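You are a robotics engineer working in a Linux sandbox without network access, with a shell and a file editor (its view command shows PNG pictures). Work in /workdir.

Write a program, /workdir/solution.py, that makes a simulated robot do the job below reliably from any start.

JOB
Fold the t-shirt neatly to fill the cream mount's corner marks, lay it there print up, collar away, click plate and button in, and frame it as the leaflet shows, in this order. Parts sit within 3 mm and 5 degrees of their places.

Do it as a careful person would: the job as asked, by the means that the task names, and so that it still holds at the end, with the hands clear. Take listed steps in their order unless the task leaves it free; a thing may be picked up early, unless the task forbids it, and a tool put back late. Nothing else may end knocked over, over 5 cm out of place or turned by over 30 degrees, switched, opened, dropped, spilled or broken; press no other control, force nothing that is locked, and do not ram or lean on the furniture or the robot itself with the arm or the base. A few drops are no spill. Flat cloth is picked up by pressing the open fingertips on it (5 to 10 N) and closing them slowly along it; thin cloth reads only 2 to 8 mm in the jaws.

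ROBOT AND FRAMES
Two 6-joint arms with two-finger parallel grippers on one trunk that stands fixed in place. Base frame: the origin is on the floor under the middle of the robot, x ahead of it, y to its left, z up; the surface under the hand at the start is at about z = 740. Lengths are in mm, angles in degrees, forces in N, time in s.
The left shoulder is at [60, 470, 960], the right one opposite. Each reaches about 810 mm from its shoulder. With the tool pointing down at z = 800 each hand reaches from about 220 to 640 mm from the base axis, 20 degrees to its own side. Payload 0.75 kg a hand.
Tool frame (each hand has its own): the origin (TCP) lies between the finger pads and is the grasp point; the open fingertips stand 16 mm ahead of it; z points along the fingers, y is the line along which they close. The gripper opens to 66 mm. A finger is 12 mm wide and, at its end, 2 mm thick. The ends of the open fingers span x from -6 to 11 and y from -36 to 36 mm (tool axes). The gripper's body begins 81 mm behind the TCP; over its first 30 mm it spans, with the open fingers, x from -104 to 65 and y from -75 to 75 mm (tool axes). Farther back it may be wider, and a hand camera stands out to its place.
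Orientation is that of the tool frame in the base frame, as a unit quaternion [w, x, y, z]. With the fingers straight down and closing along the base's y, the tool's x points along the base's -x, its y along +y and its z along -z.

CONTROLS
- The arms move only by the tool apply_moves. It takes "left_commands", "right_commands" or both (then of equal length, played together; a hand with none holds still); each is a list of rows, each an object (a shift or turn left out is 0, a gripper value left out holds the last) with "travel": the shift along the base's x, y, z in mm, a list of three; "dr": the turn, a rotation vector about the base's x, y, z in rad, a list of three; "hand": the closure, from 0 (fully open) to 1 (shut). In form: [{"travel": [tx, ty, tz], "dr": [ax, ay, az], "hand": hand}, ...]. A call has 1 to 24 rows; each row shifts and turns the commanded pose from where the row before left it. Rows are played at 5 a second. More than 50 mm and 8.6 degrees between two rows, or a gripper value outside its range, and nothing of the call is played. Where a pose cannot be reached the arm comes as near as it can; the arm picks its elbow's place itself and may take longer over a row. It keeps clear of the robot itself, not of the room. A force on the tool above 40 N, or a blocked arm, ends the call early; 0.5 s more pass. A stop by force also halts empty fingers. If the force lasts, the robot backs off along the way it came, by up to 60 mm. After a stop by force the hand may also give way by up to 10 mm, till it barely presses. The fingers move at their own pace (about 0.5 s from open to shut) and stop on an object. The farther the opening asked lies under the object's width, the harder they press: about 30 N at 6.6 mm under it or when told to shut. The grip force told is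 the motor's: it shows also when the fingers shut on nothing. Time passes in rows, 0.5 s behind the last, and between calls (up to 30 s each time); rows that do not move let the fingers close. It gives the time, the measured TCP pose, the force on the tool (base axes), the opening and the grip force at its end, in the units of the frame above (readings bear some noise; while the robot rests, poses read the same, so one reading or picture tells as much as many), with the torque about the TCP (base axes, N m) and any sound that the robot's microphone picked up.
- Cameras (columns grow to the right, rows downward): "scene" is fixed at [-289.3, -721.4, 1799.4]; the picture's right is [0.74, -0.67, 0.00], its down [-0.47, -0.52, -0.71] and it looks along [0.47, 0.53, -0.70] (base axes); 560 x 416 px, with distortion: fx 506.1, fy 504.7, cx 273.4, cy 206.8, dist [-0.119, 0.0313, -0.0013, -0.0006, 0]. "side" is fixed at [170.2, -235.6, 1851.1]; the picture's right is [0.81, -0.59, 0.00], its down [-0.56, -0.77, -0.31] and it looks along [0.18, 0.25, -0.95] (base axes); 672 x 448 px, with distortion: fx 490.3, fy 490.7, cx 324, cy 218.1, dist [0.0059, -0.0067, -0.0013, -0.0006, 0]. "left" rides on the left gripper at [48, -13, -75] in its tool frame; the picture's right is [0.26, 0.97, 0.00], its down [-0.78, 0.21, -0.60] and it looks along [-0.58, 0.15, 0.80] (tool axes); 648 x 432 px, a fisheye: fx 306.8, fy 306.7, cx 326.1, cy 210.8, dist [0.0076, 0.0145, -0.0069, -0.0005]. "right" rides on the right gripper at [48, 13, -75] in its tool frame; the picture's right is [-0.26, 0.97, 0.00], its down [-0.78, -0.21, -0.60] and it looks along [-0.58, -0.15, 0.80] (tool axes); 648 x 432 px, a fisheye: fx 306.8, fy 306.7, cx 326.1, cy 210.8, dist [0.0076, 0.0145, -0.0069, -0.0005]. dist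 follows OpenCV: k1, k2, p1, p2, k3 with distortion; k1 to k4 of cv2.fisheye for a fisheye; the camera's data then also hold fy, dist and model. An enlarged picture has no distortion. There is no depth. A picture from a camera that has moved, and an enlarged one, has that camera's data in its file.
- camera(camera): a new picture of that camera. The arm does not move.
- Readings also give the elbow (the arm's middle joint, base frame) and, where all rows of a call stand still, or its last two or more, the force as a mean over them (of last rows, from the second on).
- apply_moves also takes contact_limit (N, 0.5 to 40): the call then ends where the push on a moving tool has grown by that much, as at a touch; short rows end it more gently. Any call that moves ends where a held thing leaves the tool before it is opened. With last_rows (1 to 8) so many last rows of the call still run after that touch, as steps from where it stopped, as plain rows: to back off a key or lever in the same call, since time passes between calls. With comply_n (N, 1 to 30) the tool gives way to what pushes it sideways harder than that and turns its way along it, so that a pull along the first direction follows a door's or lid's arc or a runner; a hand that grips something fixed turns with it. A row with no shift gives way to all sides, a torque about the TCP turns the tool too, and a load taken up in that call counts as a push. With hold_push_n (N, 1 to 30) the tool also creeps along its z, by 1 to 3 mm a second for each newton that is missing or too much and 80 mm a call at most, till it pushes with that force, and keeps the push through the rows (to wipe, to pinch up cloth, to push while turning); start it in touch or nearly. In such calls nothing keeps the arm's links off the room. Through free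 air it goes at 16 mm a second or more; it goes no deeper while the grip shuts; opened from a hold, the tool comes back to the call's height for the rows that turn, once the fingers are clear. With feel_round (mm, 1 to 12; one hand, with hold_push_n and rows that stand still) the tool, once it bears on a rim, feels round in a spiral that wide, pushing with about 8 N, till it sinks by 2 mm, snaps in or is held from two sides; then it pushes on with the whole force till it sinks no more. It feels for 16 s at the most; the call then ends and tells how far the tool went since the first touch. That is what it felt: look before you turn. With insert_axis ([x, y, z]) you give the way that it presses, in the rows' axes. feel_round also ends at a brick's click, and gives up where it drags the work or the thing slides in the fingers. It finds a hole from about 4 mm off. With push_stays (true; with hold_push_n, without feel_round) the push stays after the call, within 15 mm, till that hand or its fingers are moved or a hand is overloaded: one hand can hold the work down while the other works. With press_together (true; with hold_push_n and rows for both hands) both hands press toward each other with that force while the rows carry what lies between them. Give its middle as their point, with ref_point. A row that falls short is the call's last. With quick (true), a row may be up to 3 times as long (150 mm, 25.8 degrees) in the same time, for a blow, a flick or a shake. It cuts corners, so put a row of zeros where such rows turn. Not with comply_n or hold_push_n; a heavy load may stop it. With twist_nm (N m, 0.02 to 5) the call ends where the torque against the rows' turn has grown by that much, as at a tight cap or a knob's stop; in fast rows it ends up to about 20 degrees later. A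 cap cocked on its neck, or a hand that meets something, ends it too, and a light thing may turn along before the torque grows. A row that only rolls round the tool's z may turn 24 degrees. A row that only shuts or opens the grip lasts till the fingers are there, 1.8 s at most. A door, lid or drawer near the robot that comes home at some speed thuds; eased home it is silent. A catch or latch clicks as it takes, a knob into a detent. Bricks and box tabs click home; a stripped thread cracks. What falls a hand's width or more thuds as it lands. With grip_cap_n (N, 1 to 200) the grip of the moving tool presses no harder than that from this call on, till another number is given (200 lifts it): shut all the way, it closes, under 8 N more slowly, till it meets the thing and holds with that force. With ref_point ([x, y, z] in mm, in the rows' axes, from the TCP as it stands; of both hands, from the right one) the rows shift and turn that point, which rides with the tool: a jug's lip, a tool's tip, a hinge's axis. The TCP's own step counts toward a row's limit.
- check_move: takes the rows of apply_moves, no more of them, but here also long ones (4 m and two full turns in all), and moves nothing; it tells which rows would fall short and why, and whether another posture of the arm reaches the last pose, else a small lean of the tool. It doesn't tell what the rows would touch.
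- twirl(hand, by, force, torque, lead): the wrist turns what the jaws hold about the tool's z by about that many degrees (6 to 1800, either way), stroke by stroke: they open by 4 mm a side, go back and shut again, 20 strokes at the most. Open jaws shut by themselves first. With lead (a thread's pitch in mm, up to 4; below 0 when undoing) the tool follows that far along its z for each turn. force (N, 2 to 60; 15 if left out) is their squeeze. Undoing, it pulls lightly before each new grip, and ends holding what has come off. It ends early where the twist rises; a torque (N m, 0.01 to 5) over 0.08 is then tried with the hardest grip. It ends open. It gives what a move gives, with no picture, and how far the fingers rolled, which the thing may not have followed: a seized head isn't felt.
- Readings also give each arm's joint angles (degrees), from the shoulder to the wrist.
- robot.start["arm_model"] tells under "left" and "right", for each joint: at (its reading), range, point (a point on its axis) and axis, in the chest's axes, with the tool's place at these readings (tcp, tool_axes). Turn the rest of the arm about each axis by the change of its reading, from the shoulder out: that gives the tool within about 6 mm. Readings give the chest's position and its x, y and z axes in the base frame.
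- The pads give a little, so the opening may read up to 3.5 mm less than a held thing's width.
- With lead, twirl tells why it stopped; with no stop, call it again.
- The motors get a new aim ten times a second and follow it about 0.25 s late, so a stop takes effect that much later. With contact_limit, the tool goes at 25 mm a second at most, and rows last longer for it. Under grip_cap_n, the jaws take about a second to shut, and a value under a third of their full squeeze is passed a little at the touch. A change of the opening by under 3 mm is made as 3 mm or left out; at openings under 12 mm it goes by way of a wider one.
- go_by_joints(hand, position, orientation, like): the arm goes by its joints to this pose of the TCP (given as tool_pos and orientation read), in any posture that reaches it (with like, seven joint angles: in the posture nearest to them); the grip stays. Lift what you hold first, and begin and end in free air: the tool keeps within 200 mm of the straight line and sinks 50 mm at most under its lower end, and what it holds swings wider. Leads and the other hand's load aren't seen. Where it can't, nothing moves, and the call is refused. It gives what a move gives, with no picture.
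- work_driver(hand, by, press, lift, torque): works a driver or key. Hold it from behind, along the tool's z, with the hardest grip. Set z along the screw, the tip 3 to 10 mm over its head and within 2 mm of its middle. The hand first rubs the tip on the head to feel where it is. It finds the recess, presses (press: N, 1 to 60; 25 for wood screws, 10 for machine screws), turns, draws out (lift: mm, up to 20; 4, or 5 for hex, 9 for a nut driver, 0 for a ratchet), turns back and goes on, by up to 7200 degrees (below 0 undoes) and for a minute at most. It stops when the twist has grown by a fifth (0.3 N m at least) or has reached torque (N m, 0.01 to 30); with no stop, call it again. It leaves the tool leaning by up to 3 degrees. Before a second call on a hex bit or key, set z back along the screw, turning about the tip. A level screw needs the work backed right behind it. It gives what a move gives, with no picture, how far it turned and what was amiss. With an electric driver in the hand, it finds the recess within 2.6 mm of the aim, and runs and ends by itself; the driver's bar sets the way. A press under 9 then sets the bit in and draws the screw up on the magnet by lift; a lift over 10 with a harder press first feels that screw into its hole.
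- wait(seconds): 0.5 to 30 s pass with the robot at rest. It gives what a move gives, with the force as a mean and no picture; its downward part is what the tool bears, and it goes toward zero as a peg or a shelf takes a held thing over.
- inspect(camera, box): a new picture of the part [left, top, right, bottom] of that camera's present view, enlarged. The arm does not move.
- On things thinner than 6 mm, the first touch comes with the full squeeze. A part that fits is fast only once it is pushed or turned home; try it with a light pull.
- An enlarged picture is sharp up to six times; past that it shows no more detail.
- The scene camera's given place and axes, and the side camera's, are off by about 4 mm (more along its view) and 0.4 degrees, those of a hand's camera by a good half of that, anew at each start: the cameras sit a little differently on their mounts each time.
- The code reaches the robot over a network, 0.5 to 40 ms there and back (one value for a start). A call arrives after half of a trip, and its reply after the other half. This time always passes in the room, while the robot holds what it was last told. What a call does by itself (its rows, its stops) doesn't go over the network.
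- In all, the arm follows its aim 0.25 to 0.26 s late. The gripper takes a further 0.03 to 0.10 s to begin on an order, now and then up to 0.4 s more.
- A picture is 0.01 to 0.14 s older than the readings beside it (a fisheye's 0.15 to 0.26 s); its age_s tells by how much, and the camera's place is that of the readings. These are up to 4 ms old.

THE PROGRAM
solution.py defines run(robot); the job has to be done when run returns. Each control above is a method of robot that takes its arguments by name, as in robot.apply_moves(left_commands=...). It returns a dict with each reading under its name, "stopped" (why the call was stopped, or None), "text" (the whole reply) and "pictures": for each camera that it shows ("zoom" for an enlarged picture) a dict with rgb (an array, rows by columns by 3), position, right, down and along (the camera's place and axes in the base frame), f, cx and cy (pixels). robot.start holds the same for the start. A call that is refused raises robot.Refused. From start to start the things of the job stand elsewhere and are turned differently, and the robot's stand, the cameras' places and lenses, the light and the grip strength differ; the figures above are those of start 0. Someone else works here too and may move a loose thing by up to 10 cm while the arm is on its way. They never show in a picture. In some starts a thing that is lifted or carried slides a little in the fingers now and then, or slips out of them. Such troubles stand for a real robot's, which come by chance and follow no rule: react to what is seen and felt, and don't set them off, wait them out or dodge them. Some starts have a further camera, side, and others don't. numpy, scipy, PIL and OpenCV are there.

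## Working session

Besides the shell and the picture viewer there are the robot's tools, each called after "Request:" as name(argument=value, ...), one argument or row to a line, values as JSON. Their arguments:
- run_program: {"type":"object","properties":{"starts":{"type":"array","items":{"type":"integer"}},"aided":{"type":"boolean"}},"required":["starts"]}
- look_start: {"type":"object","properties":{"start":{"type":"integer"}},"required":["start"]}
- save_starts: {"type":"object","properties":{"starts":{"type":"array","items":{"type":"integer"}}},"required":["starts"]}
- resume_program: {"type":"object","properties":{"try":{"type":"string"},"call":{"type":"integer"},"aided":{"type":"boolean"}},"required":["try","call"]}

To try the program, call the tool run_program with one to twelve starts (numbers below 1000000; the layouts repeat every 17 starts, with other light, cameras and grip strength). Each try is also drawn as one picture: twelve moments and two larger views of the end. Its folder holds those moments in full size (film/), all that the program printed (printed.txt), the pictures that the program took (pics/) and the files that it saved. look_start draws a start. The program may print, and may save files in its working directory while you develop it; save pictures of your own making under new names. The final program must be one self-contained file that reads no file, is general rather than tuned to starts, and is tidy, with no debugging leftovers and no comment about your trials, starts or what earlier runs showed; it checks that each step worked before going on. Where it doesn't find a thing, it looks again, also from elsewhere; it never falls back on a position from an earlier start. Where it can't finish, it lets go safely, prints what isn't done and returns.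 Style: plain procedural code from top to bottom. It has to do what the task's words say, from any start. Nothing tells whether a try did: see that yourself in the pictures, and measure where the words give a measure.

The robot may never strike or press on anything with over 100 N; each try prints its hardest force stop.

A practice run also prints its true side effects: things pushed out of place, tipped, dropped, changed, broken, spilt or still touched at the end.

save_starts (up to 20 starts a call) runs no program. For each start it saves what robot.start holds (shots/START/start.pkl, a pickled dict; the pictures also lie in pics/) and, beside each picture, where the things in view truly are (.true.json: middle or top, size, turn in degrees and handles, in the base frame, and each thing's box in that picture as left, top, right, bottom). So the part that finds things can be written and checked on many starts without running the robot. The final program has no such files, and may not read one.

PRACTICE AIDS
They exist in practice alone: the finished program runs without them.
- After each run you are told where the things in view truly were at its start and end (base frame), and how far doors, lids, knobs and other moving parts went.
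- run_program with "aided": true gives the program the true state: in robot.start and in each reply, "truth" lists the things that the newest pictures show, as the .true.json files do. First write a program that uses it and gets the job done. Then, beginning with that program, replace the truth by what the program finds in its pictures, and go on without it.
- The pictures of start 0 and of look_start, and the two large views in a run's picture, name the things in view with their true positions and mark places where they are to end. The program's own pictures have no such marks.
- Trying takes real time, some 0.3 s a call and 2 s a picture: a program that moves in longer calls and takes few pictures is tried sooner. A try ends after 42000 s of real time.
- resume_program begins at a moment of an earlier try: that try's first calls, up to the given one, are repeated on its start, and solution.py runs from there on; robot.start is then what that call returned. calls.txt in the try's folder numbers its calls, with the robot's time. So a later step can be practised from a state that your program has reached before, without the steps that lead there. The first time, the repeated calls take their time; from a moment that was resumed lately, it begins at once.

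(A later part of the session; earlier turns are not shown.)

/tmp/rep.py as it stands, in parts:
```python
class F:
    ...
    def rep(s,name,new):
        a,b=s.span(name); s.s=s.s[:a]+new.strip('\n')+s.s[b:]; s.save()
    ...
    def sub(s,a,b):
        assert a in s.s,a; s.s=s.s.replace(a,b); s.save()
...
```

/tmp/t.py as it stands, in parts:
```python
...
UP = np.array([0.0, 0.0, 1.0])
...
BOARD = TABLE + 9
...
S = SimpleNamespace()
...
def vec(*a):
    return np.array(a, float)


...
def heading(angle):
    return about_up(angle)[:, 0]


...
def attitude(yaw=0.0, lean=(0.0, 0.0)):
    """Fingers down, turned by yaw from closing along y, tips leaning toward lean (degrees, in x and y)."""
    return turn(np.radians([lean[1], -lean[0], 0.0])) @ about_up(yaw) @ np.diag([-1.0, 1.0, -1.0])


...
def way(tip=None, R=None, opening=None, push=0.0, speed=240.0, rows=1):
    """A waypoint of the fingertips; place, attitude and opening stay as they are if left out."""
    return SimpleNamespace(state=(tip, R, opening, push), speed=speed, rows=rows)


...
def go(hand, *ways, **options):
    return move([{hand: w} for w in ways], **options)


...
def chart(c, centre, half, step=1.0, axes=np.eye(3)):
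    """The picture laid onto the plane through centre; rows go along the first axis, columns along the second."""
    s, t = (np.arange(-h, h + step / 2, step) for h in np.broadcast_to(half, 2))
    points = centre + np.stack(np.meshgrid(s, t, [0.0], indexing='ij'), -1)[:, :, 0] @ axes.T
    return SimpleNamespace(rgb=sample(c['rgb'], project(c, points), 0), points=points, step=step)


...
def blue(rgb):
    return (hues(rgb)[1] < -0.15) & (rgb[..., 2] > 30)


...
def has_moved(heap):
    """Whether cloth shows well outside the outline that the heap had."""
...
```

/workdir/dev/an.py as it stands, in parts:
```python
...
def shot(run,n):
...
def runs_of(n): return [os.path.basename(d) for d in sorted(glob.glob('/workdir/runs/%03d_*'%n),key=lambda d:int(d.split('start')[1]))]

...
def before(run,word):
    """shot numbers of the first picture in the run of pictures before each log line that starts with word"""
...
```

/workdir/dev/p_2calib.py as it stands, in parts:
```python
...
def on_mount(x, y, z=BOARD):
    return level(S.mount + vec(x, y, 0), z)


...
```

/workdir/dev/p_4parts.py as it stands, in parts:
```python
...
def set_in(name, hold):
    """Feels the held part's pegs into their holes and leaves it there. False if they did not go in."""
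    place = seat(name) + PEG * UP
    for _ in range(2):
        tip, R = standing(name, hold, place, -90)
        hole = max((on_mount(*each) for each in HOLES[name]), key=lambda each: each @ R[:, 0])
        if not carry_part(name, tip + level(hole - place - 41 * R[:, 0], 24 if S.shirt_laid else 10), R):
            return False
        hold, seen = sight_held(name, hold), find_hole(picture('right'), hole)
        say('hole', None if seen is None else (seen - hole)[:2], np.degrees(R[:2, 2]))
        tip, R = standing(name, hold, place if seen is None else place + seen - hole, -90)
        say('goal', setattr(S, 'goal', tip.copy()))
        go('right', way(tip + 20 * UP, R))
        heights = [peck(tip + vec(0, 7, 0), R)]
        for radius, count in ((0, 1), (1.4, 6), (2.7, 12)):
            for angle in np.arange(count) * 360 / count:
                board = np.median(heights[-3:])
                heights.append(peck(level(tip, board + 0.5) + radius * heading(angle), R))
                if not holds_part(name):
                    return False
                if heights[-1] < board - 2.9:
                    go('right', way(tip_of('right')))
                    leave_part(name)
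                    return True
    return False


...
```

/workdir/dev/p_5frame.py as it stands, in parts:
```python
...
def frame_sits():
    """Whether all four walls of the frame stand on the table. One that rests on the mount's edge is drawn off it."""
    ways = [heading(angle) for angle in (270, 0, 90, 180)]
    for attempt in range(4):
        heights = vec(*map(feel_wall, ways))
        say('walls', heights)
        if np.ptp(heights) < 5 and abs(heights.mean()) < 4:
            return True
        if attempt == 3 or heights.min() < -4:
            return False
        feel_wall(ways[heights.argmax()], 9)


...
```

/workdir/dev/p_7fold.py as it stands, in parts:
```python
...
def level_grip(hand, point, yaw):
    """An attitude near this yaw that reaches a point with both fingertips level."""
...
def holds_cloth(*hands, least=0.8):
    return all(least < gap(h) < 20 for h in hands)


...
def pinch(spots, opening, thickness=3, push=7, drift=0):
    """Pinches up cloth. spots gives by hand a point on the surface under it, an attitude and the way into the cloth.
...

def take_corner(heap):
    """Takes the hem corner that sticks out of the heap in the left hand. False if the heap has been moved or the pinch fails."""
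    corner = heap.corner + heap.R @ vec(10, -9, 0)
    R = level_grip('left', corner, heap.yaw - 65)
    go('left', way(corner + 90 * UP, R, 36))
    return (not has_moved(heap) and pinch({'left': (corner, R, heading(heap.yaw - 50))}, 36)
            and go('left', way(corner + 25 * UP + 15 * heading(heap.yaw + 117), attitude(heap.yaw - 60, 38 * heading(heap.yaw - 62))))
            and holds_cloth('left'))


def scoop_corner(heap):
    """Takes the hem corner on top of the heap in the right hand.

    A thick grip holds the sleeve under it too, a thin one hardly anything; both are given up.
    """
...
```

View /tmp/m.png

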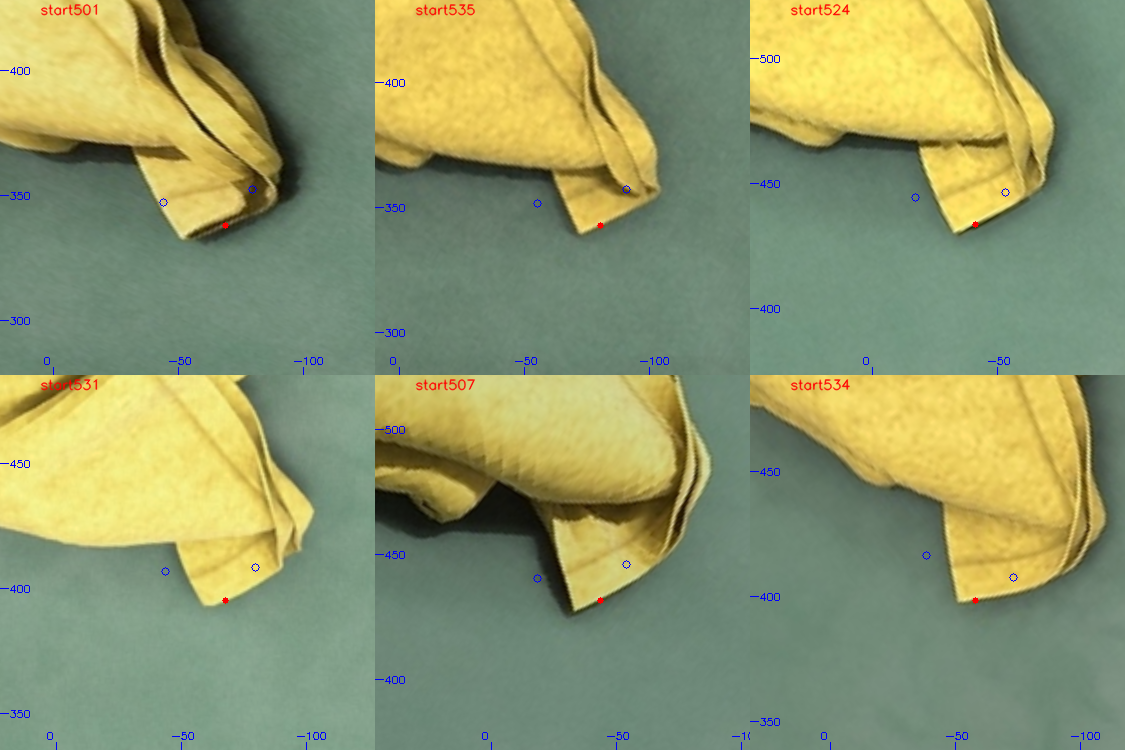

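```bash
cd /workdir; cat > /tmp/a.py <<'EOF'
import glob,re,os
for d in sorted(glob.glob('/workdir/runs/0[67]*_start*')):
    f=d+'/log.txt'
    if not os.path.exists(f): continue
    L=[l for l in open(f) if not l.startswith('#')]
    hs=[i for i,l in enumerate(L) if l.startswith('heap')]
    cs=[i for i,l in enumerate(L) if l.startswith('caught')]
    if not hs or not cs: continue
    h=max(i for i in hs if i<cs[0])
    v=[float(x) for x in re.findall(r'-?\d+\.?\d*',L[h])]
    p=[l for l in L[h:cs[0]] if l.startswith('pinch')]
    gaps=[re.findall(r'-?\d+\.?\d*',l)[-1] for l in p]
    fl=[re.findall(r'-?\d+\.?\d*',l)[6] for l in L if l.startswith('flat')]
    s=int(d.split('start')[1])
    print(os.path.basename(d)[:3],s,'L%d'%(s%17),'drag' if len(hs)>1 else '',v[4:6],gaps,'lays',fl)
EOF
python3 /tmp/a.py | tail -75
```

```text
060 374 L0  [-3.8, -4.0] ['2.5'] lays ['6.4']
060 375 L1  [-4.8, -8.5] ['2.4'] lays ['10.9']
060 376 L2  [-3.6, -2.5] ['2.2'] lays ['6.8']
060 377 L3  [-1.1, -1.7] ['2.7'] lays ['6.3']
060 378 L4 drag [-12.0, -10.3] ['3.8'] lays ['6.1']
060 379 L5 drag [-8.5, 0.2] ['2.9'] lays ['8.9']
060 380 L6  [-3.1, -1.4] ['2.6'] lays ['5.3']
060 381 L7  [-1.2, -3.9] ['2.4'] lays ['6.1']
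060 382 L8 drag [-12.3, -4.2] ['2.9'] lays ['6.5']
060 383 L9  [-2.3, -4.3] ['3.0'] lays ['73.3']
060 384 L10  [-6.7, -4.3] ['2.4'] lays ['7.4']
060 385 L11  [-1.6, -2.6] ['2.7'] lays ['6.1']
065 386 L12  [-1.6, -2.3] ['2.2'] lays ['142.6', '23.5', '117.8', '39.9', '120.5', '23.2']
065 387 L13  [-0.8, -1.4] ['2.3'] lays ['125.5', '5.1']
065 388 L14 drag [-10.3, -6.8] ['2.6'] lays ['115.', '8.6']
065 389 L15  [-2.3, -0.7] ['2.3'] lays ['110.3', '8.']
065 390 L16  [-2.7, -4.8] ['2.4'] lays ['123.7', '5.5']
065 391 L0  [-1.0, 1.0] ['2.4'] lays ['124.4', '6.']
065 392 L1  [-2.4, -4.6] ['2.3'] lays ['158.1', '7.2']
065 393 L2  [-1.7, -1.4] ['2.2'] lays ['115.2', '12.9']
065 394 L3  [-1.8, -5.7] ['2.7'] lays ['126.2', '15.', '157.6', '14.8']
065 395 L4 drag [-11.8, -5.6] ['2.7'] lays ['138.6', '8.2']
065 396 L5 drag [-6.3, -1.1] ['2.9'] lays ['109.4', '9.3']
065 397 L6  [-2.8, -1.7] ['2.3'] lays ['120.5', '57.2', '106.5', '57.3', '102.4', '81.1']
069 403 L12  [-2.7, -6.1] ['2.5'] lays ['6.7']
069 404 L13  [-1.8, -2.0] ['2.5'] lays ['6.8']
069 405 L14 drag [-18.6, -9.1] ['2.4'] lays ['10.8', '8.7']
069 406 L15  [-1.8, -0.7] ['3.8'] lays ['17.8', '15.8', '28.1', '33.7', '26.1', '15.3', '12.2']
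069 407 L16  [-2.2, -5.8] ['2.3'] lays ['5.3']
069 408 L0  [-5.0, -11.0] ['2.3'] lays ['6.4']
069 409 L1  [-1.6, -2.0] ['2.0'] lays ['6.3', '5.1']
069 411 L3  [-4.9, -8.8] ['2.5'] lays ['106.5', '5.8']
069 412 L4 drag [-14.0, -11.4] ['2.5'] lays ['7.']
069 413 L5 drag [-5.5, -1.1] ['3.4'] lays ['9.1', '7.4']
072 500 L7  [-2.4, -2.8] ['2.3'] lays ['6.5']
072 501 L8 drag [-18.4, -3.6] ['2.2'] lays ['44.5', '86.1', '162.7', '74.', '153.4', '83.5', '149.3']
072 502 L9  [0.6, 1.2] ['2.4'] lays ['8.9']
072 503 L10  [-1.2, -1.3] ['2.3'] lays ['7.6']
072 504 L11  [-8.4, -5.6] ['2.5'] lays ['9.2']
072 505 L12  [-2.2, -5.0] ['2.7'] lays ['68.', '149.', '10.7']
072 506 L13  [-2.2, -3.0] ['2.8'] lays ['6.7']
072 507 L14 drag [-0.8, 10.6] ['2.5'] lays ['158.5', '59.1', '96.2', '69.6', '122.7', '53.3', '104.5']
072 508 L15  [-1.0, 0.7] ['3.0'] lays ['10.9']
072 509 L16  [-2.6, -5.4] ['2.3'] lays ['9.7']
072 510 L0  [4.4, 8.2] ['2.5'] lays ['7.5']
072 511 L1  [-2.4, -5.4] ['2.6'] lays ['5.7']
075 515 L5 drag [-6.1, -1.6] ['2.6'] lays ['5.2']
075 517 L7  [-1.4, -0.4] ['2.3'] lays ['5.7']
075 524 L14 drag [-14.5, -5.9] ['2.7'] lays ['5.7']
075 527 L0  [-1.4, -0.5] ['2.6'] lays ['6.7']
075 528 L1  [-1.6, -2.1] ['2.7'] lays ['6.7']
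075 529 L2  [-4.9, -4.2] ['2.4'] lays ['6.6']
075 530 L3  [-0.9, -2.2] ['2.6'] lays ['5.6']
075 531 L4 drag [-12.6, -12.6] ['3.0'] lays ['5.7']
075 532 L5 drag [-6.8, -1.7] ['2.4'] lays ['8.9']
075 533 L6  [-1.1, -1.3] ['2.9'] lays ['9.']
075 534 L7  [-2.8, -3.0] ['2.4'] lays ['5.7']
075 535 L8 drag [-19.8, -9.3] ['5.9'] lays ['84.9', '116.2', '38.6', '46.8', '146.6', '45.1', '110.3', '50.6', '117.7']
```

```bash
cd /workdir; ls -d runs/07[0-4]* | tr '\n' ' '; for s in 501 507; do tools/g 72 '^(heap|pinch|scoop|caught|ALONE|flat|moved)' $s | head -16; done; tools/g 75 '^(heap|pinch|scoop|caught|ALONE|flat|moved)' 535 | head -14
```

```text
runs/070_start408 runs/071_start408 runs/072_start500 runs/072_start501 runs/072_start502 runs/072_start503 runs/072_start504 runs/072_start505 runs/072_start506 runs/072_start507 runs/072_start508 runs/072_start509 runs/072_start510 runs/072_start511 runs/073_start512 runs/073_start513 runs/073_start514 runs/073_start515 runs/073_start516 runs/073_start517 runs/073_start518 runs/073_start524 runs/073_start525 runs/073_start526 runs/073_start527 runs/073_start528 == 072_start501
heap [ 390.9 -277.1 745. ] 76.1 [-14.4 -3.3 -5. ] [161.6 -0.9 -5. ] [3.5 8.6]
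pinch [(right, ([ 440.3, -131. , 741. ]), ([3.1, 0.2, 2.8]), 16, 2.6)]
heap [340. -50. 745.] 73.1 [-18.4 -3.6 -5. ] [173.7 6.6 -5. ] [ 4.1 11. ]
moved 8
pinch [(left, ([355. , -62. , 742.8]), ([ 2.1, -4.9, 2.1]), 10, 2.2)]
scoop 0 [ 1.1 -1.1 1.8] 0.0
scoop 1 [ 2.1 -1. -0.2] 0.0
scoop 2 [0.5 0.3 0.9] 1.9
caught None
flat [253.5 -65.1 745. ] -0.7 77383 [ 4.5 44.5 80.7] [[-9, 123, 124, 178, 124], [124, 131, 134, 164, 112]]
pinch [(left, ([359.6, 43.1, 741. ]), ([ 1.6, -4.5, 1.9]), 11, 3.5)]
pinch [(right, ([ 268.2, -170.6, 741. ]), ([3. , 4.7, 2.2]), 16, 2.2)]
flat [ 228.5 -109.4 745. ] 20.7 62387 [ 12.9 86.1 132.4] [[-71, 36, 126, 144, 119], [98, 130, 175, 179, 82]]
pinch [(left, ([376.2, 78. , 741. ]), ([ 2.5, -5.9, 2.5]), 12, 3.8)]
ALONE left 3.8 24.0
== 072_start507
heap [ 459.7 -170. 745. ] 59.6 [ 0.3 5.1 -5. ] [174.4 15.9 -5. ] [ 4.2 11.7]
pinch [(left, ([545.3, -31.4, 746.1]), ([ 0.2, -2.2, 2.5]), 8, 3.8)]
heap [442.3 -45.4 745. ] 74.4 [-0.8 10.6 -5. ] [203.8 7.1 -5. ] [ 3.5 10.9]
moved 0
pinch [(left, ([449.2, -38.4, 743.7]), ([-0.9, -0.7, -1. ]), 11, 2.5)]
scoop 0 [ 1.5 -0.5 -0.8] 0.0
scoop 1 [0.2 2.1 3.3] 1.4
caught None
ALONE left 2.2 0.0
flat [361.4 48.1 745. ] -20.5 37980 [ 29.8 158.5 189.1] [[95, 54, 15, 10, 5], [29, 117, 94, 69, 52]]
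pinch [(left, ([397.4, 127.7, 741. ]), ([-0.2, -2.1, 2. ]), 15, 3.4)]
pinch [(right, ([371.4, -49.4, 741. ]), ([2.4, 0.3, 2.3]), 13, 3.4)]
flat [313.7 -31.7 745. ] 3.2 60297 [18.7 59.1 69.5] [[133, 127, 145, 80, 29], [103, 102, 54, 86, 57]]
pinch [(left, ([343.7, 92.6, 741. ]), ([-0.8, -3.7, 1.5]), 13, 2.9)]
ALONE left 1.4 23.9
== 075_start535
heap [ 387.4 -286.2 745. ] 75.1 [-1.9 1.6 -5. ] [176. 2. -5.] [2.1 5. ]
pinch [(right, ([ 440.1, -126.2, 741. ]), ([-1.8, -1. , 2.4]), 13, 2.0)]
heap [339.6 -58.6 745. ] 73.6 [-19.8 -9.3 -5. ] [183.9 3.4 -5. ] [ 2.9 10.3]
moved 0
pinch [(left, ([360.2, -74.7, 743.4]), ([-3. , 0.1, -0.2]), 7, 5.9)]
scoop 0 [ 2.2 -0.8 0.7] 0.0
scoop 1.0 [-1.9 -0.9 -2.4] 3.6
scoop 0.1 [1.9 0.1 0.6] 0.0
scoop 1.2 [ 1.2 -1. -1.9] 2.0
caught None
flat [169.5 -17.2 745. ] -25.0 46483 [ 43. 84.9 127.5] [[109, 134, 126, 113, 8], [-12, 18, 137, 90, 19]]
pinch [(left, ([284.4, 52.6, 741. ]), ([ 0.7, -3.4, 0.8]), 12, 2.2)]
ALONE left 2.0 23.9
```

```bash
cd /workdir; cat dev/devtools.py; cat tools/laid
```

```text
# ---- development harness
import pickle, time, os, sys, glob, copy, json
class Logged:
    def __init__(s, r, n=0):
        s.r, s.n, s.start, s.Refused = r, n, r.start, r.Refused
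        s.t0 = time.time(); s.pending = False
        s.log = open('log.txt', 'w')
    def flush(s):
        if s.pending:
            os.makedirs('state', exist_ok=True)
            pickle.dump({**vars(S), **s.after}, open('state/%d.pkl' % s.n, 'wb'))
    def __getattr__(s, name):
        f = getattr(s.r, name)
        def call(**k):
            s.flush()
            t = time.time(); rep = f(**k); s.n += 1; s.pending = True
            s.after = copy.deepcopy({k: getattr(S, k) for k in ('sent', 'aim', 'opening', 'sense', 'reading', 'push')})
            s.after['_fix'] = [(h, not rep['stopped']) for h in HANDS if h + '_commands' in k]
            o = {a: (len(b) if a.endswith('commands') else b) for a, b in k.items()}
            line = '#%d %s %s real %.1f/%.0f' % (s.n, name, o, time.time() - t, time.time() - s.t0)
            if 'time_s' in rep:
                line += ' t=%.1f' % rep['time_s']
                for h in HANDS:
                    if h + '_commands' in k or name == 'wait':
                        S.now.update({a: b for a, b in rep.items() if a != 'pictures'}); line += ' | %s %s e%s F%s g%.1f' % (h[0], tip_of(h).round().astype(int).tolist(), (tip_of(h) - aim_of(h)).round(1).tolist(), [round(f) for f in rep[h + '_contact_force']], rep[h + '_finger_gap'])
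                extra = [l for l in rep['text'].split('\n') if not l.startswith(('time_s', 'left_', 'right_', 'chest')) and 'joints allow' not in l and not l.startswith('stops so far') or 'stopped' in l]
                line += ' ' + str(extra) if extra else ''
            if rep.get('stopped'): line += ' STOP ' + str(rep['stopped'])
            s.log.write(line + '\n'); s.log.flush()
            os.makedirs('shots', exist_ok=True)
            for c, p in rep.get('pictures', {}).items():
                q = dict(p); q['rgb'] = cv2.imencode('.jpg', p['rgb'][:, :, ::-1], [cv2.IMWRITE_JPEG_QUALITY, 97])[1]
                pickle.dump({'cam': q, 'name': k.get('camera'), 'zoom': c == 'zoom', 'now': {a: b for a, b in S.now.items() if a not in ('text', 'arm_model')}, 'truth': rep.get('truth'), 'S': {a: b for a, b in vars(S).items() if a not in ('now', 'truth')}}, open('shots/%d.pkl' % s.n, 'wb'))
            if name == 'camera' and sys._getframe(2).f_code.co_name in ('two_views', 'look_from') and hasattr(S, 'lane'): keep('frame3', rep['pictures'][k['camera']])
            if name == 'inspect':
                fr = sys._getframe(1); names = []
                while fr: names.append(fr.f_code.co_name); fr = fr.f_back
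                tag = next(n for n in names if n not in ('enlarged', 'view', 'find_shirt', 'close_look', 'frame_near', 'locate_frame', 'sight_frame', 'two_views', 'pictures_of') and n[0] != '<')
                if tag not in ('look_for', 'calibrate', 'snap'): keep(tag.replace('_', '') + {'scene': '2', 'left': '3'}.get(k['camera'], ''), rep['pictures']['zoom'])
            if rep.get('truth'): S.truth = {**getattr(S, 'truth', {}), **{t['name'].split()[-1]: t for t in rep['truth']}}
            return rep
        return call
def force(hand): return vec(*S.now[hand + '_contact_force'])
def say(*a):
    robot.log.write(' '.join(str(x) for x in a) + '\n'); robot.log.flush()
def dev_begin(r, run=None, call=0, state=None):
    global robot
    np.set_printoptions(precision=1, suppress=True, linewidth=200)
    if run is None:
        begin(Logged(r))
    else:
        robot = Logged(r, call)
        vars(S).update(pickle.load(open('/workdir/runs/%s/state/%d.pkl' % (run, state or call), 'rb')))
        vars(S).setdefault('clicks', 0); vars(S).setdefault('seen', {}); vars(S).setdefault('shirt_laid', False); vars(S).setdefault('watched', S.mount)
        for h, keep_aim in vars(S).pop('_fix'): take_stand(h, keep_aim)
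    if r.start.get('truth'): S.truth = {**getattr(S, 'truth', {}), **{t['name'].split()[-1]: t for t in r.start['truth']}}
def keep(name, c):
    cv2.imwrite('v_%03d_%s.png' % (robot.n, name), c['rgb'][:, :, ::-1]); return c
def snap(name, centre=(460, 30, 745), half=230, cam=None):
    return keep(name, view(cam or fixed_cameras()[0], vec(*centre), half))
def shirt():
    t = S.truth['t-shirt']; say('shirt', {k: t.get(k) for k in ('centre', 'own_corners', 'neck', 'lies_open', 'top_z')}); return t
def edges(shirt): return [[round(side_edge(shirt, s, side)) for s in (15, 100, 180, 255, 310)] for side in (1, -1)]
def caught():
    snap('held', aim_of('right'), 150)
    if not hasattr(S, 'truth'): return
    own = vec(*S.truth['t-shirt']['own_corners']); return own[0] - tip_of('right'), own[3] - tip_of('right'), own[1] - tip_of('left')
def laid():
    snap('oblique', S.mount, 140, fixed_cameras()[-1])
    if not hasattr(S, 'truth'): return
    t = S.truth['t-shirt']; return (vec(*t['corners']) - S.mount)[:, :2].round().tolist(), vec(*t['neck']) - S.mount, t['top_z']
def main(r, *steps):
    try:
        for step in steps: step()
        say('FINISHED')
    except Stuck as e: say('STUCK', e); print('STUCK', e)
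    except Exception:
        import traceback; say('CRASH', traceback.format_exc()); print('CRASH')
def rigid(): main(robot, lambda: click_in('plate'), lambda: click_in('button'), set_frame)
def start_no(): return int(os.getcwd().split('start')[-1].split('_')[0])
def run_no(): return int(os.path.basename(os.getcwd()).split('_')[0])
def layout_truth():
    th = {}
    for f in glob.glob('/workdir/shots/%d/pics/*.true.json' % (start_no() % 17)):
        for t in json.load(open(f))['things']: th[t['name'].split()[-1]] = t
    S.truth = {**th, **getattr(S, 'truth', {})}
def done(): robot.flush()
def angles(hand, p, R):
    e, w, spare = posture(hand, p, R); az = bearing(hand, w); o = heading(az)
    up = np.degrees(np.arctan2((e - shoulder(hand)) @ o, (e - shoulder(hand))[2])); fore = np.arctan2((w - e) @ o, (w - e)[2])
    roll, pitch, spin = Rotation.from_matrix((about_up(az) @ turn([0, fore, 0])).T @ R).as_euler('ZYZ', degrees=True)
    return vec(az, up - ELBOW_SET, np.degrees(fore) - up + ELBOW_SET, roll, pitch, spin, spare)
def body_points(tip, R, opening):
    op = opening / 2; P = []
    for lo, hi in (((-25, -77, -100), (25, 77, -65)), ((-110, -27, -135), (-45, 27, -92)), ((42, -25, -92), (67, 25, -68)), ((-35, -35, -230), (35, 35, -100)), ((-27, -op - 26, -62), (27, op + 26, -50)), ((-6, -op - 2, 14), (8, op + 2, 16))):
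        P.append(np.stack(np.meshgrid(*[np.linspace(a, b, max(2, int((b - a) / 14) + 1)) for a, b in zip(lo, hi)]), -1).reshape(-1, 3))
    return np.vstack(P) @ R.T + tip - TIP * R[:, 2]
_plan = plan
def plan(legs):
    from scipy.spatial import cKDTree
    steps = _plan(legs); worst = 999; told = set()
    for i, st in enumerate(steps):
        for h, (tip, R, g, _) in st.items():
            q = angles(h, tip - TIP * R[:, 2], R)
            if h not in told and not (q[6] > -1 and 12 < q[4] < 125 and abs(q[5]) < 173 and abs(q[3]) < 100 and q[2] < 172): say('UNREACHABLE', h, i, tip, q); told.add(h)
        both = [(st.get(h) or (*S.aim[h], S.opening[h]))[:3] for h in HANDS]
        if norm(both[0][0] - both[1][0]) < 330:
            d = cKDTree(body_points(*both[0])).query(body_points(*both[1]))[0].min()
            if d < worst: worst, k = d, i
    if worst < 22: say('CLOSE', round(worst), 'row', k)
    return steps
def true_part(name, part):
    t = getattr(S, 'truth', {}).get(name)
    if not t: return ''
    MT={0:(410,-247),1:(510,-248),2:(510,-348),3:(460,-198),4:(510,-448),5:(460,-298),6:(460,-298),7:(460,-298),8:(460,-498),9:(510,-248),10:(510,-248),11:(510,-248),12:(460,-198),13:(460,-298),14:(560,-398),15:(460,-298),16:(510,-248)}
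    return 'TRUE tilt %d err %s' % (t['tilt'], part.top - 8.5 * part.R[:, 2] - (vec(*t['centre']) + S.mount - vec(*MT[start_no() % 17], BOARD)))
def seen_frame():
    frame = frame_near(SimpleNamespace(top=on_mount(0, 0, FRAME_TOP), R=np.eye(3)))
    return frame and (frame.top - S.mount, round(tilt_of(frame), 1), round(nearest(angle_of(frame.R[:, 0]), 0), 1))
#!/usr/bin/env python3
# tools/laid RUNS name cols res [starts]: plan views with the true corners
exec(open('/workdir/dev/an.py').read())
ims=[]; res=float(sys.argv[4]); only=sys.argv[5].split(',') if len(sys.argv)>5 else None
for r in sys.argv[1].split(','):
  for run in runs_of(int(r)):
    if only and run.split('start')[1] not in only: continue
    for n in sorted(sum([before(run,p) for p in sys.argv[2].split(',')],[])):
      c=shot(run,n); x1,y1=S.edge+400,S.lane+220
      im=plan_view(c,S.edge-50,x1,S.lane-220,y1,res,745,run+' %d'%n)
      for t in [x for x in c['_truth'] or [] if 'shirt' in x['name']]:
        for p,col in zip(t['own_corners'],((0,0,255),(255,0,0),(0,0,0),(0,0,0))): cv2.circle(im,(int((y1-p[1])/res),int((x1-p[0])/res)),3,col,-1)
      ims.append(im)
mont(ims,cols=int(sys.argv[3]),w=ims[0].shape[1])
```

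```bash
cd /workdir; tools/laid 72,75 flat 9 2.2 501,507,535; python3 -c "
import cv2; print(cv2.imread('/tmp/m.png').shape)"
```

```text
(615, 1800, 3)
```

View /tmp/m.png

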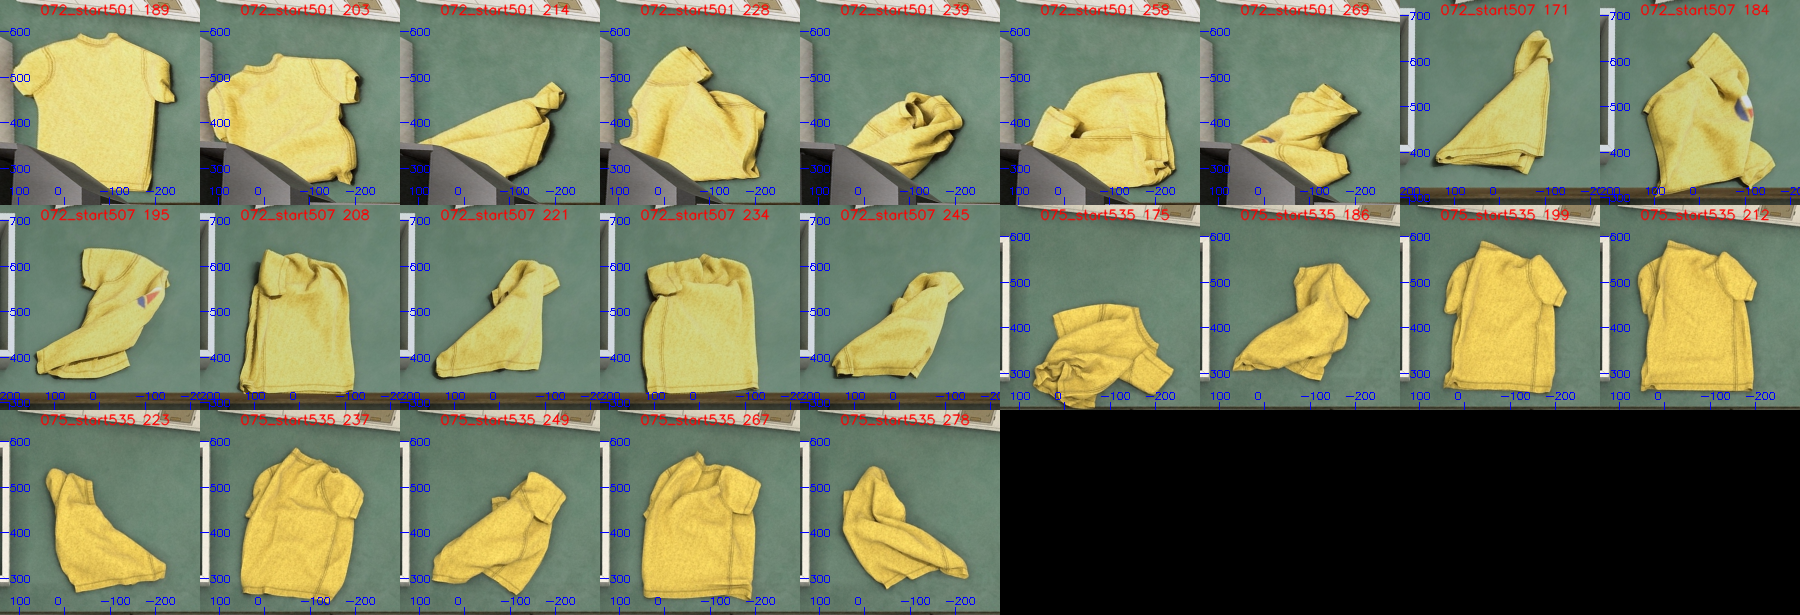

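```bash
cd /workdir; mkdir -p old/dev15; cp dev/*.py old/dev15/; grep -n -A7 -E '^def (hues|blue|yellow|green|stand_back|rest|chart|view)\(' dev/p_*.py | cut -d- -f3- | cut -c1-170; cat dev/crease.txt; cat tools/rep.py
```

```text
dev/p_1vision.py:76:def view(name, centre, half):
    return enlarged(name, corrected(name, S.cameras[name]), centre, half)


dev/p_1vision.py:80:def chart(c, centre, half, step=1.0, axes=np.eye(3)):
    """The picture laid onto the plane through centre; rows go along the first axis, columns along the second."""
    s, t = (np.arange(-h, h + step / 2, step) for h in np.broadcast_to(half, 2))
    points = centre + np.stack(np.meshgrid(s, t, [0.0], indexing='ij'), -1)[:, :, 0] @ axes.T
    return SimpleNamespace(rgb=sample(c['rgb'], project(c, points), 0), points=points, step=step)


def square_to(eye, centre):

dev/p_1vision.py:94:def hues(rgb):
    """Logarithms of red over green and of green over blue."""
    v = np.log(cv2.blur(rgb.astype(np.float32), (3, 3)) + 2)
    return v[..., 0] - v[..., 1], v[..., 1] - v[..., 2]


dev/p_1vision.py:100:def yellow(rgb):
    red, warm = hues(rgb)
    return (red > -0.07) & (warm - 0.7 * red > 0.42) & (rgb.max(-1) > 40)


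dev/p_1vision.py:105:def green(rgb):
    red, warm = hues(rgb)
    return (warm - red > 0.19) & (red < -0.04)


dev/p_1vision.py:110:def blue(rgb):
    return (hues(rgb)[1] < -0.15) & (rgb[..., 2] > 30)


def white(rgb):
    red, warm = hues(rgb)
    return (abs(warm - red) < 0.19) & (abs(red) < 0.12) & (rgb[..., 1] > 70)


dev/p_2calib.py:166:def rest(hand):
    """The waypoint where a hand is out of the cameras' way, above all the overhead one's to the place being watched."""
    table = [vec(x, y, TABLE) for x in (250, 420, 600) for y in range(-450, 301, 75)]
    watched = [S.watched + vec(x, y, 0) for x in (-170, 0, 170) for y in (-170, 0, 170)]
    needs = ((4, watched, fixed_cameras()[0]), (1, table, fixed_cameras()[0]), (0.8, watched, fixed_cameras()[-1]))
    stands = ((170, 640, 1040), (70, 680, 1040), (260, 850, 950), (70, 910, 950), (330, 600, 1000), (480, 680, 950), (380, 880, 950))
    tip = max((vec(x, y * SIDE[hand], z) for x, y, z in stands),
              key=lambda each: sum(worth * min(clearance(hand, each, points, name), 80) for worth, points, name in needs))

dev/p_2calib.py:177:def stand_back(*hands):
    move([{h: way(level(aim_of(h), max(aim_of(h)[2], 860))) for h in hands}, {h: rest(h) for h in hands}])


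def look_over(hand, place, yaw):
    """A picture by a hand's camera from high over a place. The hands then stand back."""
    go(hand, way(level(place, 1100), attitude(yaw), 66), way())
    c = picture(hand)
def run(r):
    dev_begin(r, RUN, CALL)
    def f():
        shirt = find_laid()
        fold_sides(shirt)
        snap('sides', fold_zone(), 200, 'scene')
        mend_sides(shirt)
        fold_in_half(shirt)
        find_packet(on_shirt(shirt, 85, 0, TABLE + 9), 0); snap('half', on_shirt(shirt, 85, 0, TABLE + 9), 130, 'scene')
    def g():
        global locate_frame
        was = locate_frame()
        locate_frame = lambda near=None: None
        fr = find_frame()
        say('FRAME', was.top, angle_of(was.R[:, 0]), fr.top, angle_of(fr.R[:, 0]))
    main(r, f, g); done()
class F:
    def __init__(s,p): s.p='/workdir/dev/'+p; s.s=open(s.p).read()
    def span(s,name):
        a=s.s.index('\ndef %s('%name)+1; b=s.s.find('\n\n\n',a); return a,(len(s.s)-1 if b<0 else b)
    def rep(s,name,new):
        a,b=s.span(name); s.s=s.s[:a]+new.strip('\n')+s.s[b:]; s.save()
    def cut(s,name):
        a,b=s.span(name); s.s=s.s[:a-3]+s.s[b:]; s.save()
    def sub(s,a,b):
        assert a in s.s,a; s.s=s.s.replace(a,b); s.save()
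    def save(s): open(s.p,'w').write(s.s)
```

```bash
cd /workdir; cat > /tmp/e.py <<'EOF'
exec(open('/workdir/tools/rep.py').read())
f=F('p_5frame.py')
f.sub("np.ptp(heights) < 5 and abs(heights.mean()) < 4","np.ptp(heights) < 2.5 and abs(heights.mean()) < 5")
f.sub("heights.min() < -4:","heights.min() < -6:")
f=F('p_4parts.py')
f.sub("heights[-1] < board - 2.9","heights[-1] < board - 2.4")
f=F('p_7fold.py')
f.rep('take_corner','''
def take_corner(heap):
    """Takes the hem corner that sticks out of the heap in the left hand. False if the heap has been moved or the pinch fails.

    Where dragging has drawn the heap out, less of the corner lies bare, and the bite is smaller.
    """
    drawn = np.interp((heap.corner - heap.origin) @ heap.R[:, 0], (-17, -9), (1, 0))
    corner, opening = heap.corner + heap.R @ vec(10 - 3 * drawn, 5 * drawn - 9, 0), 36 - 8 * drawn
    R = level_grip('left', corner, heap.yaw - 65)
    go('left', way(corner + 90 * UP, R, opening))
    return (not has_moved(heap) and pinch({'left': (corner, R, heading(heap.yaw - 50))}, opening)
            and go('left', way(corner + 25 * UP + 15 * heading(heap.yaw + 117), attitude(heap.yaw - 60, 38 * heading(heap.yaw - 62))))
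            and holds_cloth('left'))
''')
EOF
python3 /tmp/e.py; tools/g 75 'walls' | grep walls | tr '\n' ' '; echo; tools/g 75 '^try' | grep -v '^==' | grep '^try' | awk '{print}' | head -50 | tr '\n' ' '
cat > /tmp/a.py <<'EOF'
exec(open('/workdir/dev/an.py').read())
for r in (72,75):
  for run in runs_of(r):
    o=[]
    for n in before(run,'flat')[:3]:
        c=shot(run,n); m=chart(c,vec(S.edge+255,S.lane,745),(60,60)); o.append(int(blue(m.rgb).sum()))
    p=[]
    for n in before(run,'packet')[-2:]:
        c=shot(run,n); m=chart(c,on_mount(0,0,BOARD+25),(60,60)); p.append((c['_name'],int(blue(m.rgb).sum())))
    print(run,o,p)
EOF
python3 /tmp/a.py
```

```text
walls [-1.6 -1.4 -0.9 -0.8] walls [-1.5 -1.7 -0.8 -0.8] walls [-0.3 -0.9 -0.6 -0.5] walls [-0.6 -0.7 -0.6 -0.4] walls [-0.7 0.1 -0.2 -0.6] walls [ 4.2 -0.2 -0. -0.3] walls [-0.6 -0.8 -0.5 -0.2] walls [-0.8 -0.6 -0.6 -0.4] walls [-0.5 -0.4 -0.4 -0.3] walls [ 4.3 -1. 4.1 -0.5] walls [-0.7 -0.4 -0.3 -0.3] walls [-1.2 -1.2 -0.3 -0.7] walls [-1.2 -1.3 -0.5 -0.3] walls [-3.9 -4.5 -4.6 -3.7] walls [-3.9 -4.5 -4.5 -3.7] walls [-4. -4.3 -4.6 -4. ] walls [-3.6 -4.3 -4.5 -3.8] walls [-3.8 -4.2 -4.7 -3.8] walls [-3.7 -4.3 -4.5 -3.4] walls [-0.3 0.1 -0.4 -0.7] walls [ 8.7 0. -0.3 -0.9] walls [-0.3 -0.1 -0.3 -1. ] walls [-0.8 -0.4 -0. -0.3] walls [-0.9 -0.4 -0. -0.1] walls [3.4 3.2 3.5 3.6] walls [3.4 3.4 3.4 3.5] walls [-0.9 -0.9 -1. -0.8] walls [-0.9 -0.9 -1. -0.9] 
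try [ 1.2 6. -1.5] 0 try [ 2. 0.8 -1.5] 0 try [ 2.4 -1. -1.8] 0 try [ 2.7 -0.3 -2.1] 0 try [ 2.1 -0.9 -2.1] 0 try [ 0.7 0.1 -3. ] 0 try [ 2.1 -3.5 -4.2] 0 try [ 1.2 -3.5 -5.1] 0 try [ 5.5 -2. -5.2] 0 try [ 4.5 -1.2 -5.8] 0 try [ 1.9 1.1 -5.9] 0 try [ 0.2 1.7 -6. ] 0 try [-1.4 -0.1 -6.1] 0 try [ 0.7 -0.4 -5.9] 0 try [-2.6 -2.5 -5.9] 0 try [-1.9 -1.5 -6.1] 0 try [-0.2 -3.2 -6. ] 0 try [ 2.2 -2.5 -5.8] 0 try [ 1.6 -3.3 -5.8] 0 try [ 4.3 -3.9 -5.9] 0 try [ 1.7 5.3 -0.8] 0 try [ 0.3 -1.6 -1. ] 0 try [ 0.9 -2.9 -1. ] 0 try [ 1.2 0.5 -1.1] 0 try [ 1.8 1.2 -0.8] 0 try [-1. 0.1 -0.8] 0 try [ 2.6 -2.5 -0.9] 0 try [ 0.9 -2.4 -1.3] 0 try [ 3.8 -0.9 -1.1] 0 try [ 2. -1.7 -1. ] 0 try [ 4. 2.1 -0.9] 0 try [-1.1 0.3 -0.9] 0 try [ 0.4 1.3 -1. ] 0 try [-1.9 1.2 -1. ] 0 try [-1.8 -1.7 -1.1] 0 try [-1.2 -4.3 -1. ] 0 try [ 2. -3.8 -0.9] 0 try [ 1. -3.1 -0.9] 0 try [ 3.2 -3.9 -1.2] 0 try [ 2.7 -2.5 -1.1] 0 try [ 1.6 6.1 -1.3] 0 try [-0.1 -1.1 -1.4] 0 try [ 4.6 -1.6 -1.5] 0 try [ 1.2 -1.6 -1.7] 0 try [ 0.4 1. -6.6] 0 try [ 2.2 6.4 -0.5] 1 try [ 4. -0.2 -0.7] 1 try [ 6.2 -0.8 -0.7] 1 try [ 3.8 0.4 -0.7] 1 try [ 1.4 1.5 -0.7] 1 072_start500 [0] [('side', 398), ('side', 403)]
072_start501 [0, 0, 0] []
072_start502 [0] [('side', 345), ('side', 338)]
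072_start503 [0] [('side', 405), ('side', 401)]
072_start504 [0] [('scene', 453), ('scene', 453)]
072_start505 [0, 0, 0] [('side', 250), ('side', 248)]
072_start506 [0] [('side', 320), ('side', 322)]
072_start507 [0, 0, 0] []
072_start508 [0] [('side', 396), ('side', 398)]
072_start509 [0] [('side', 348), ('side', 351)]
072_start510 [0] [('scene', 381), ('scene', 383)]
072_start511 [0] [('side', 318), ('side', 316)]
075_start515 [0] [('side', 367), ('side', 367)]
075_start517 [0] [('side', 419), ('side', 421)]
075_start524 [0] [('side', 424), ('side', 421)]
075_start527 [0] [('side', 362), ('side', 359)]
075_start528 [0] [('side', 407), ('side', 413)]
075_start529 [0] [('side', 414), ('side', 414)]
075_start530 [0] [('side', 383), ('side', 384)]
075_start531 [0] [('side', 277), ('side', 281)]
075_start532 [0] [('side', 359), ('side', 356)]
075_start533 [0] [('side', 411), ('side', 410)]
075_start534 [0] [('side', 376), ('side', 379)]
075_start535 [0, 0, 0] []
```

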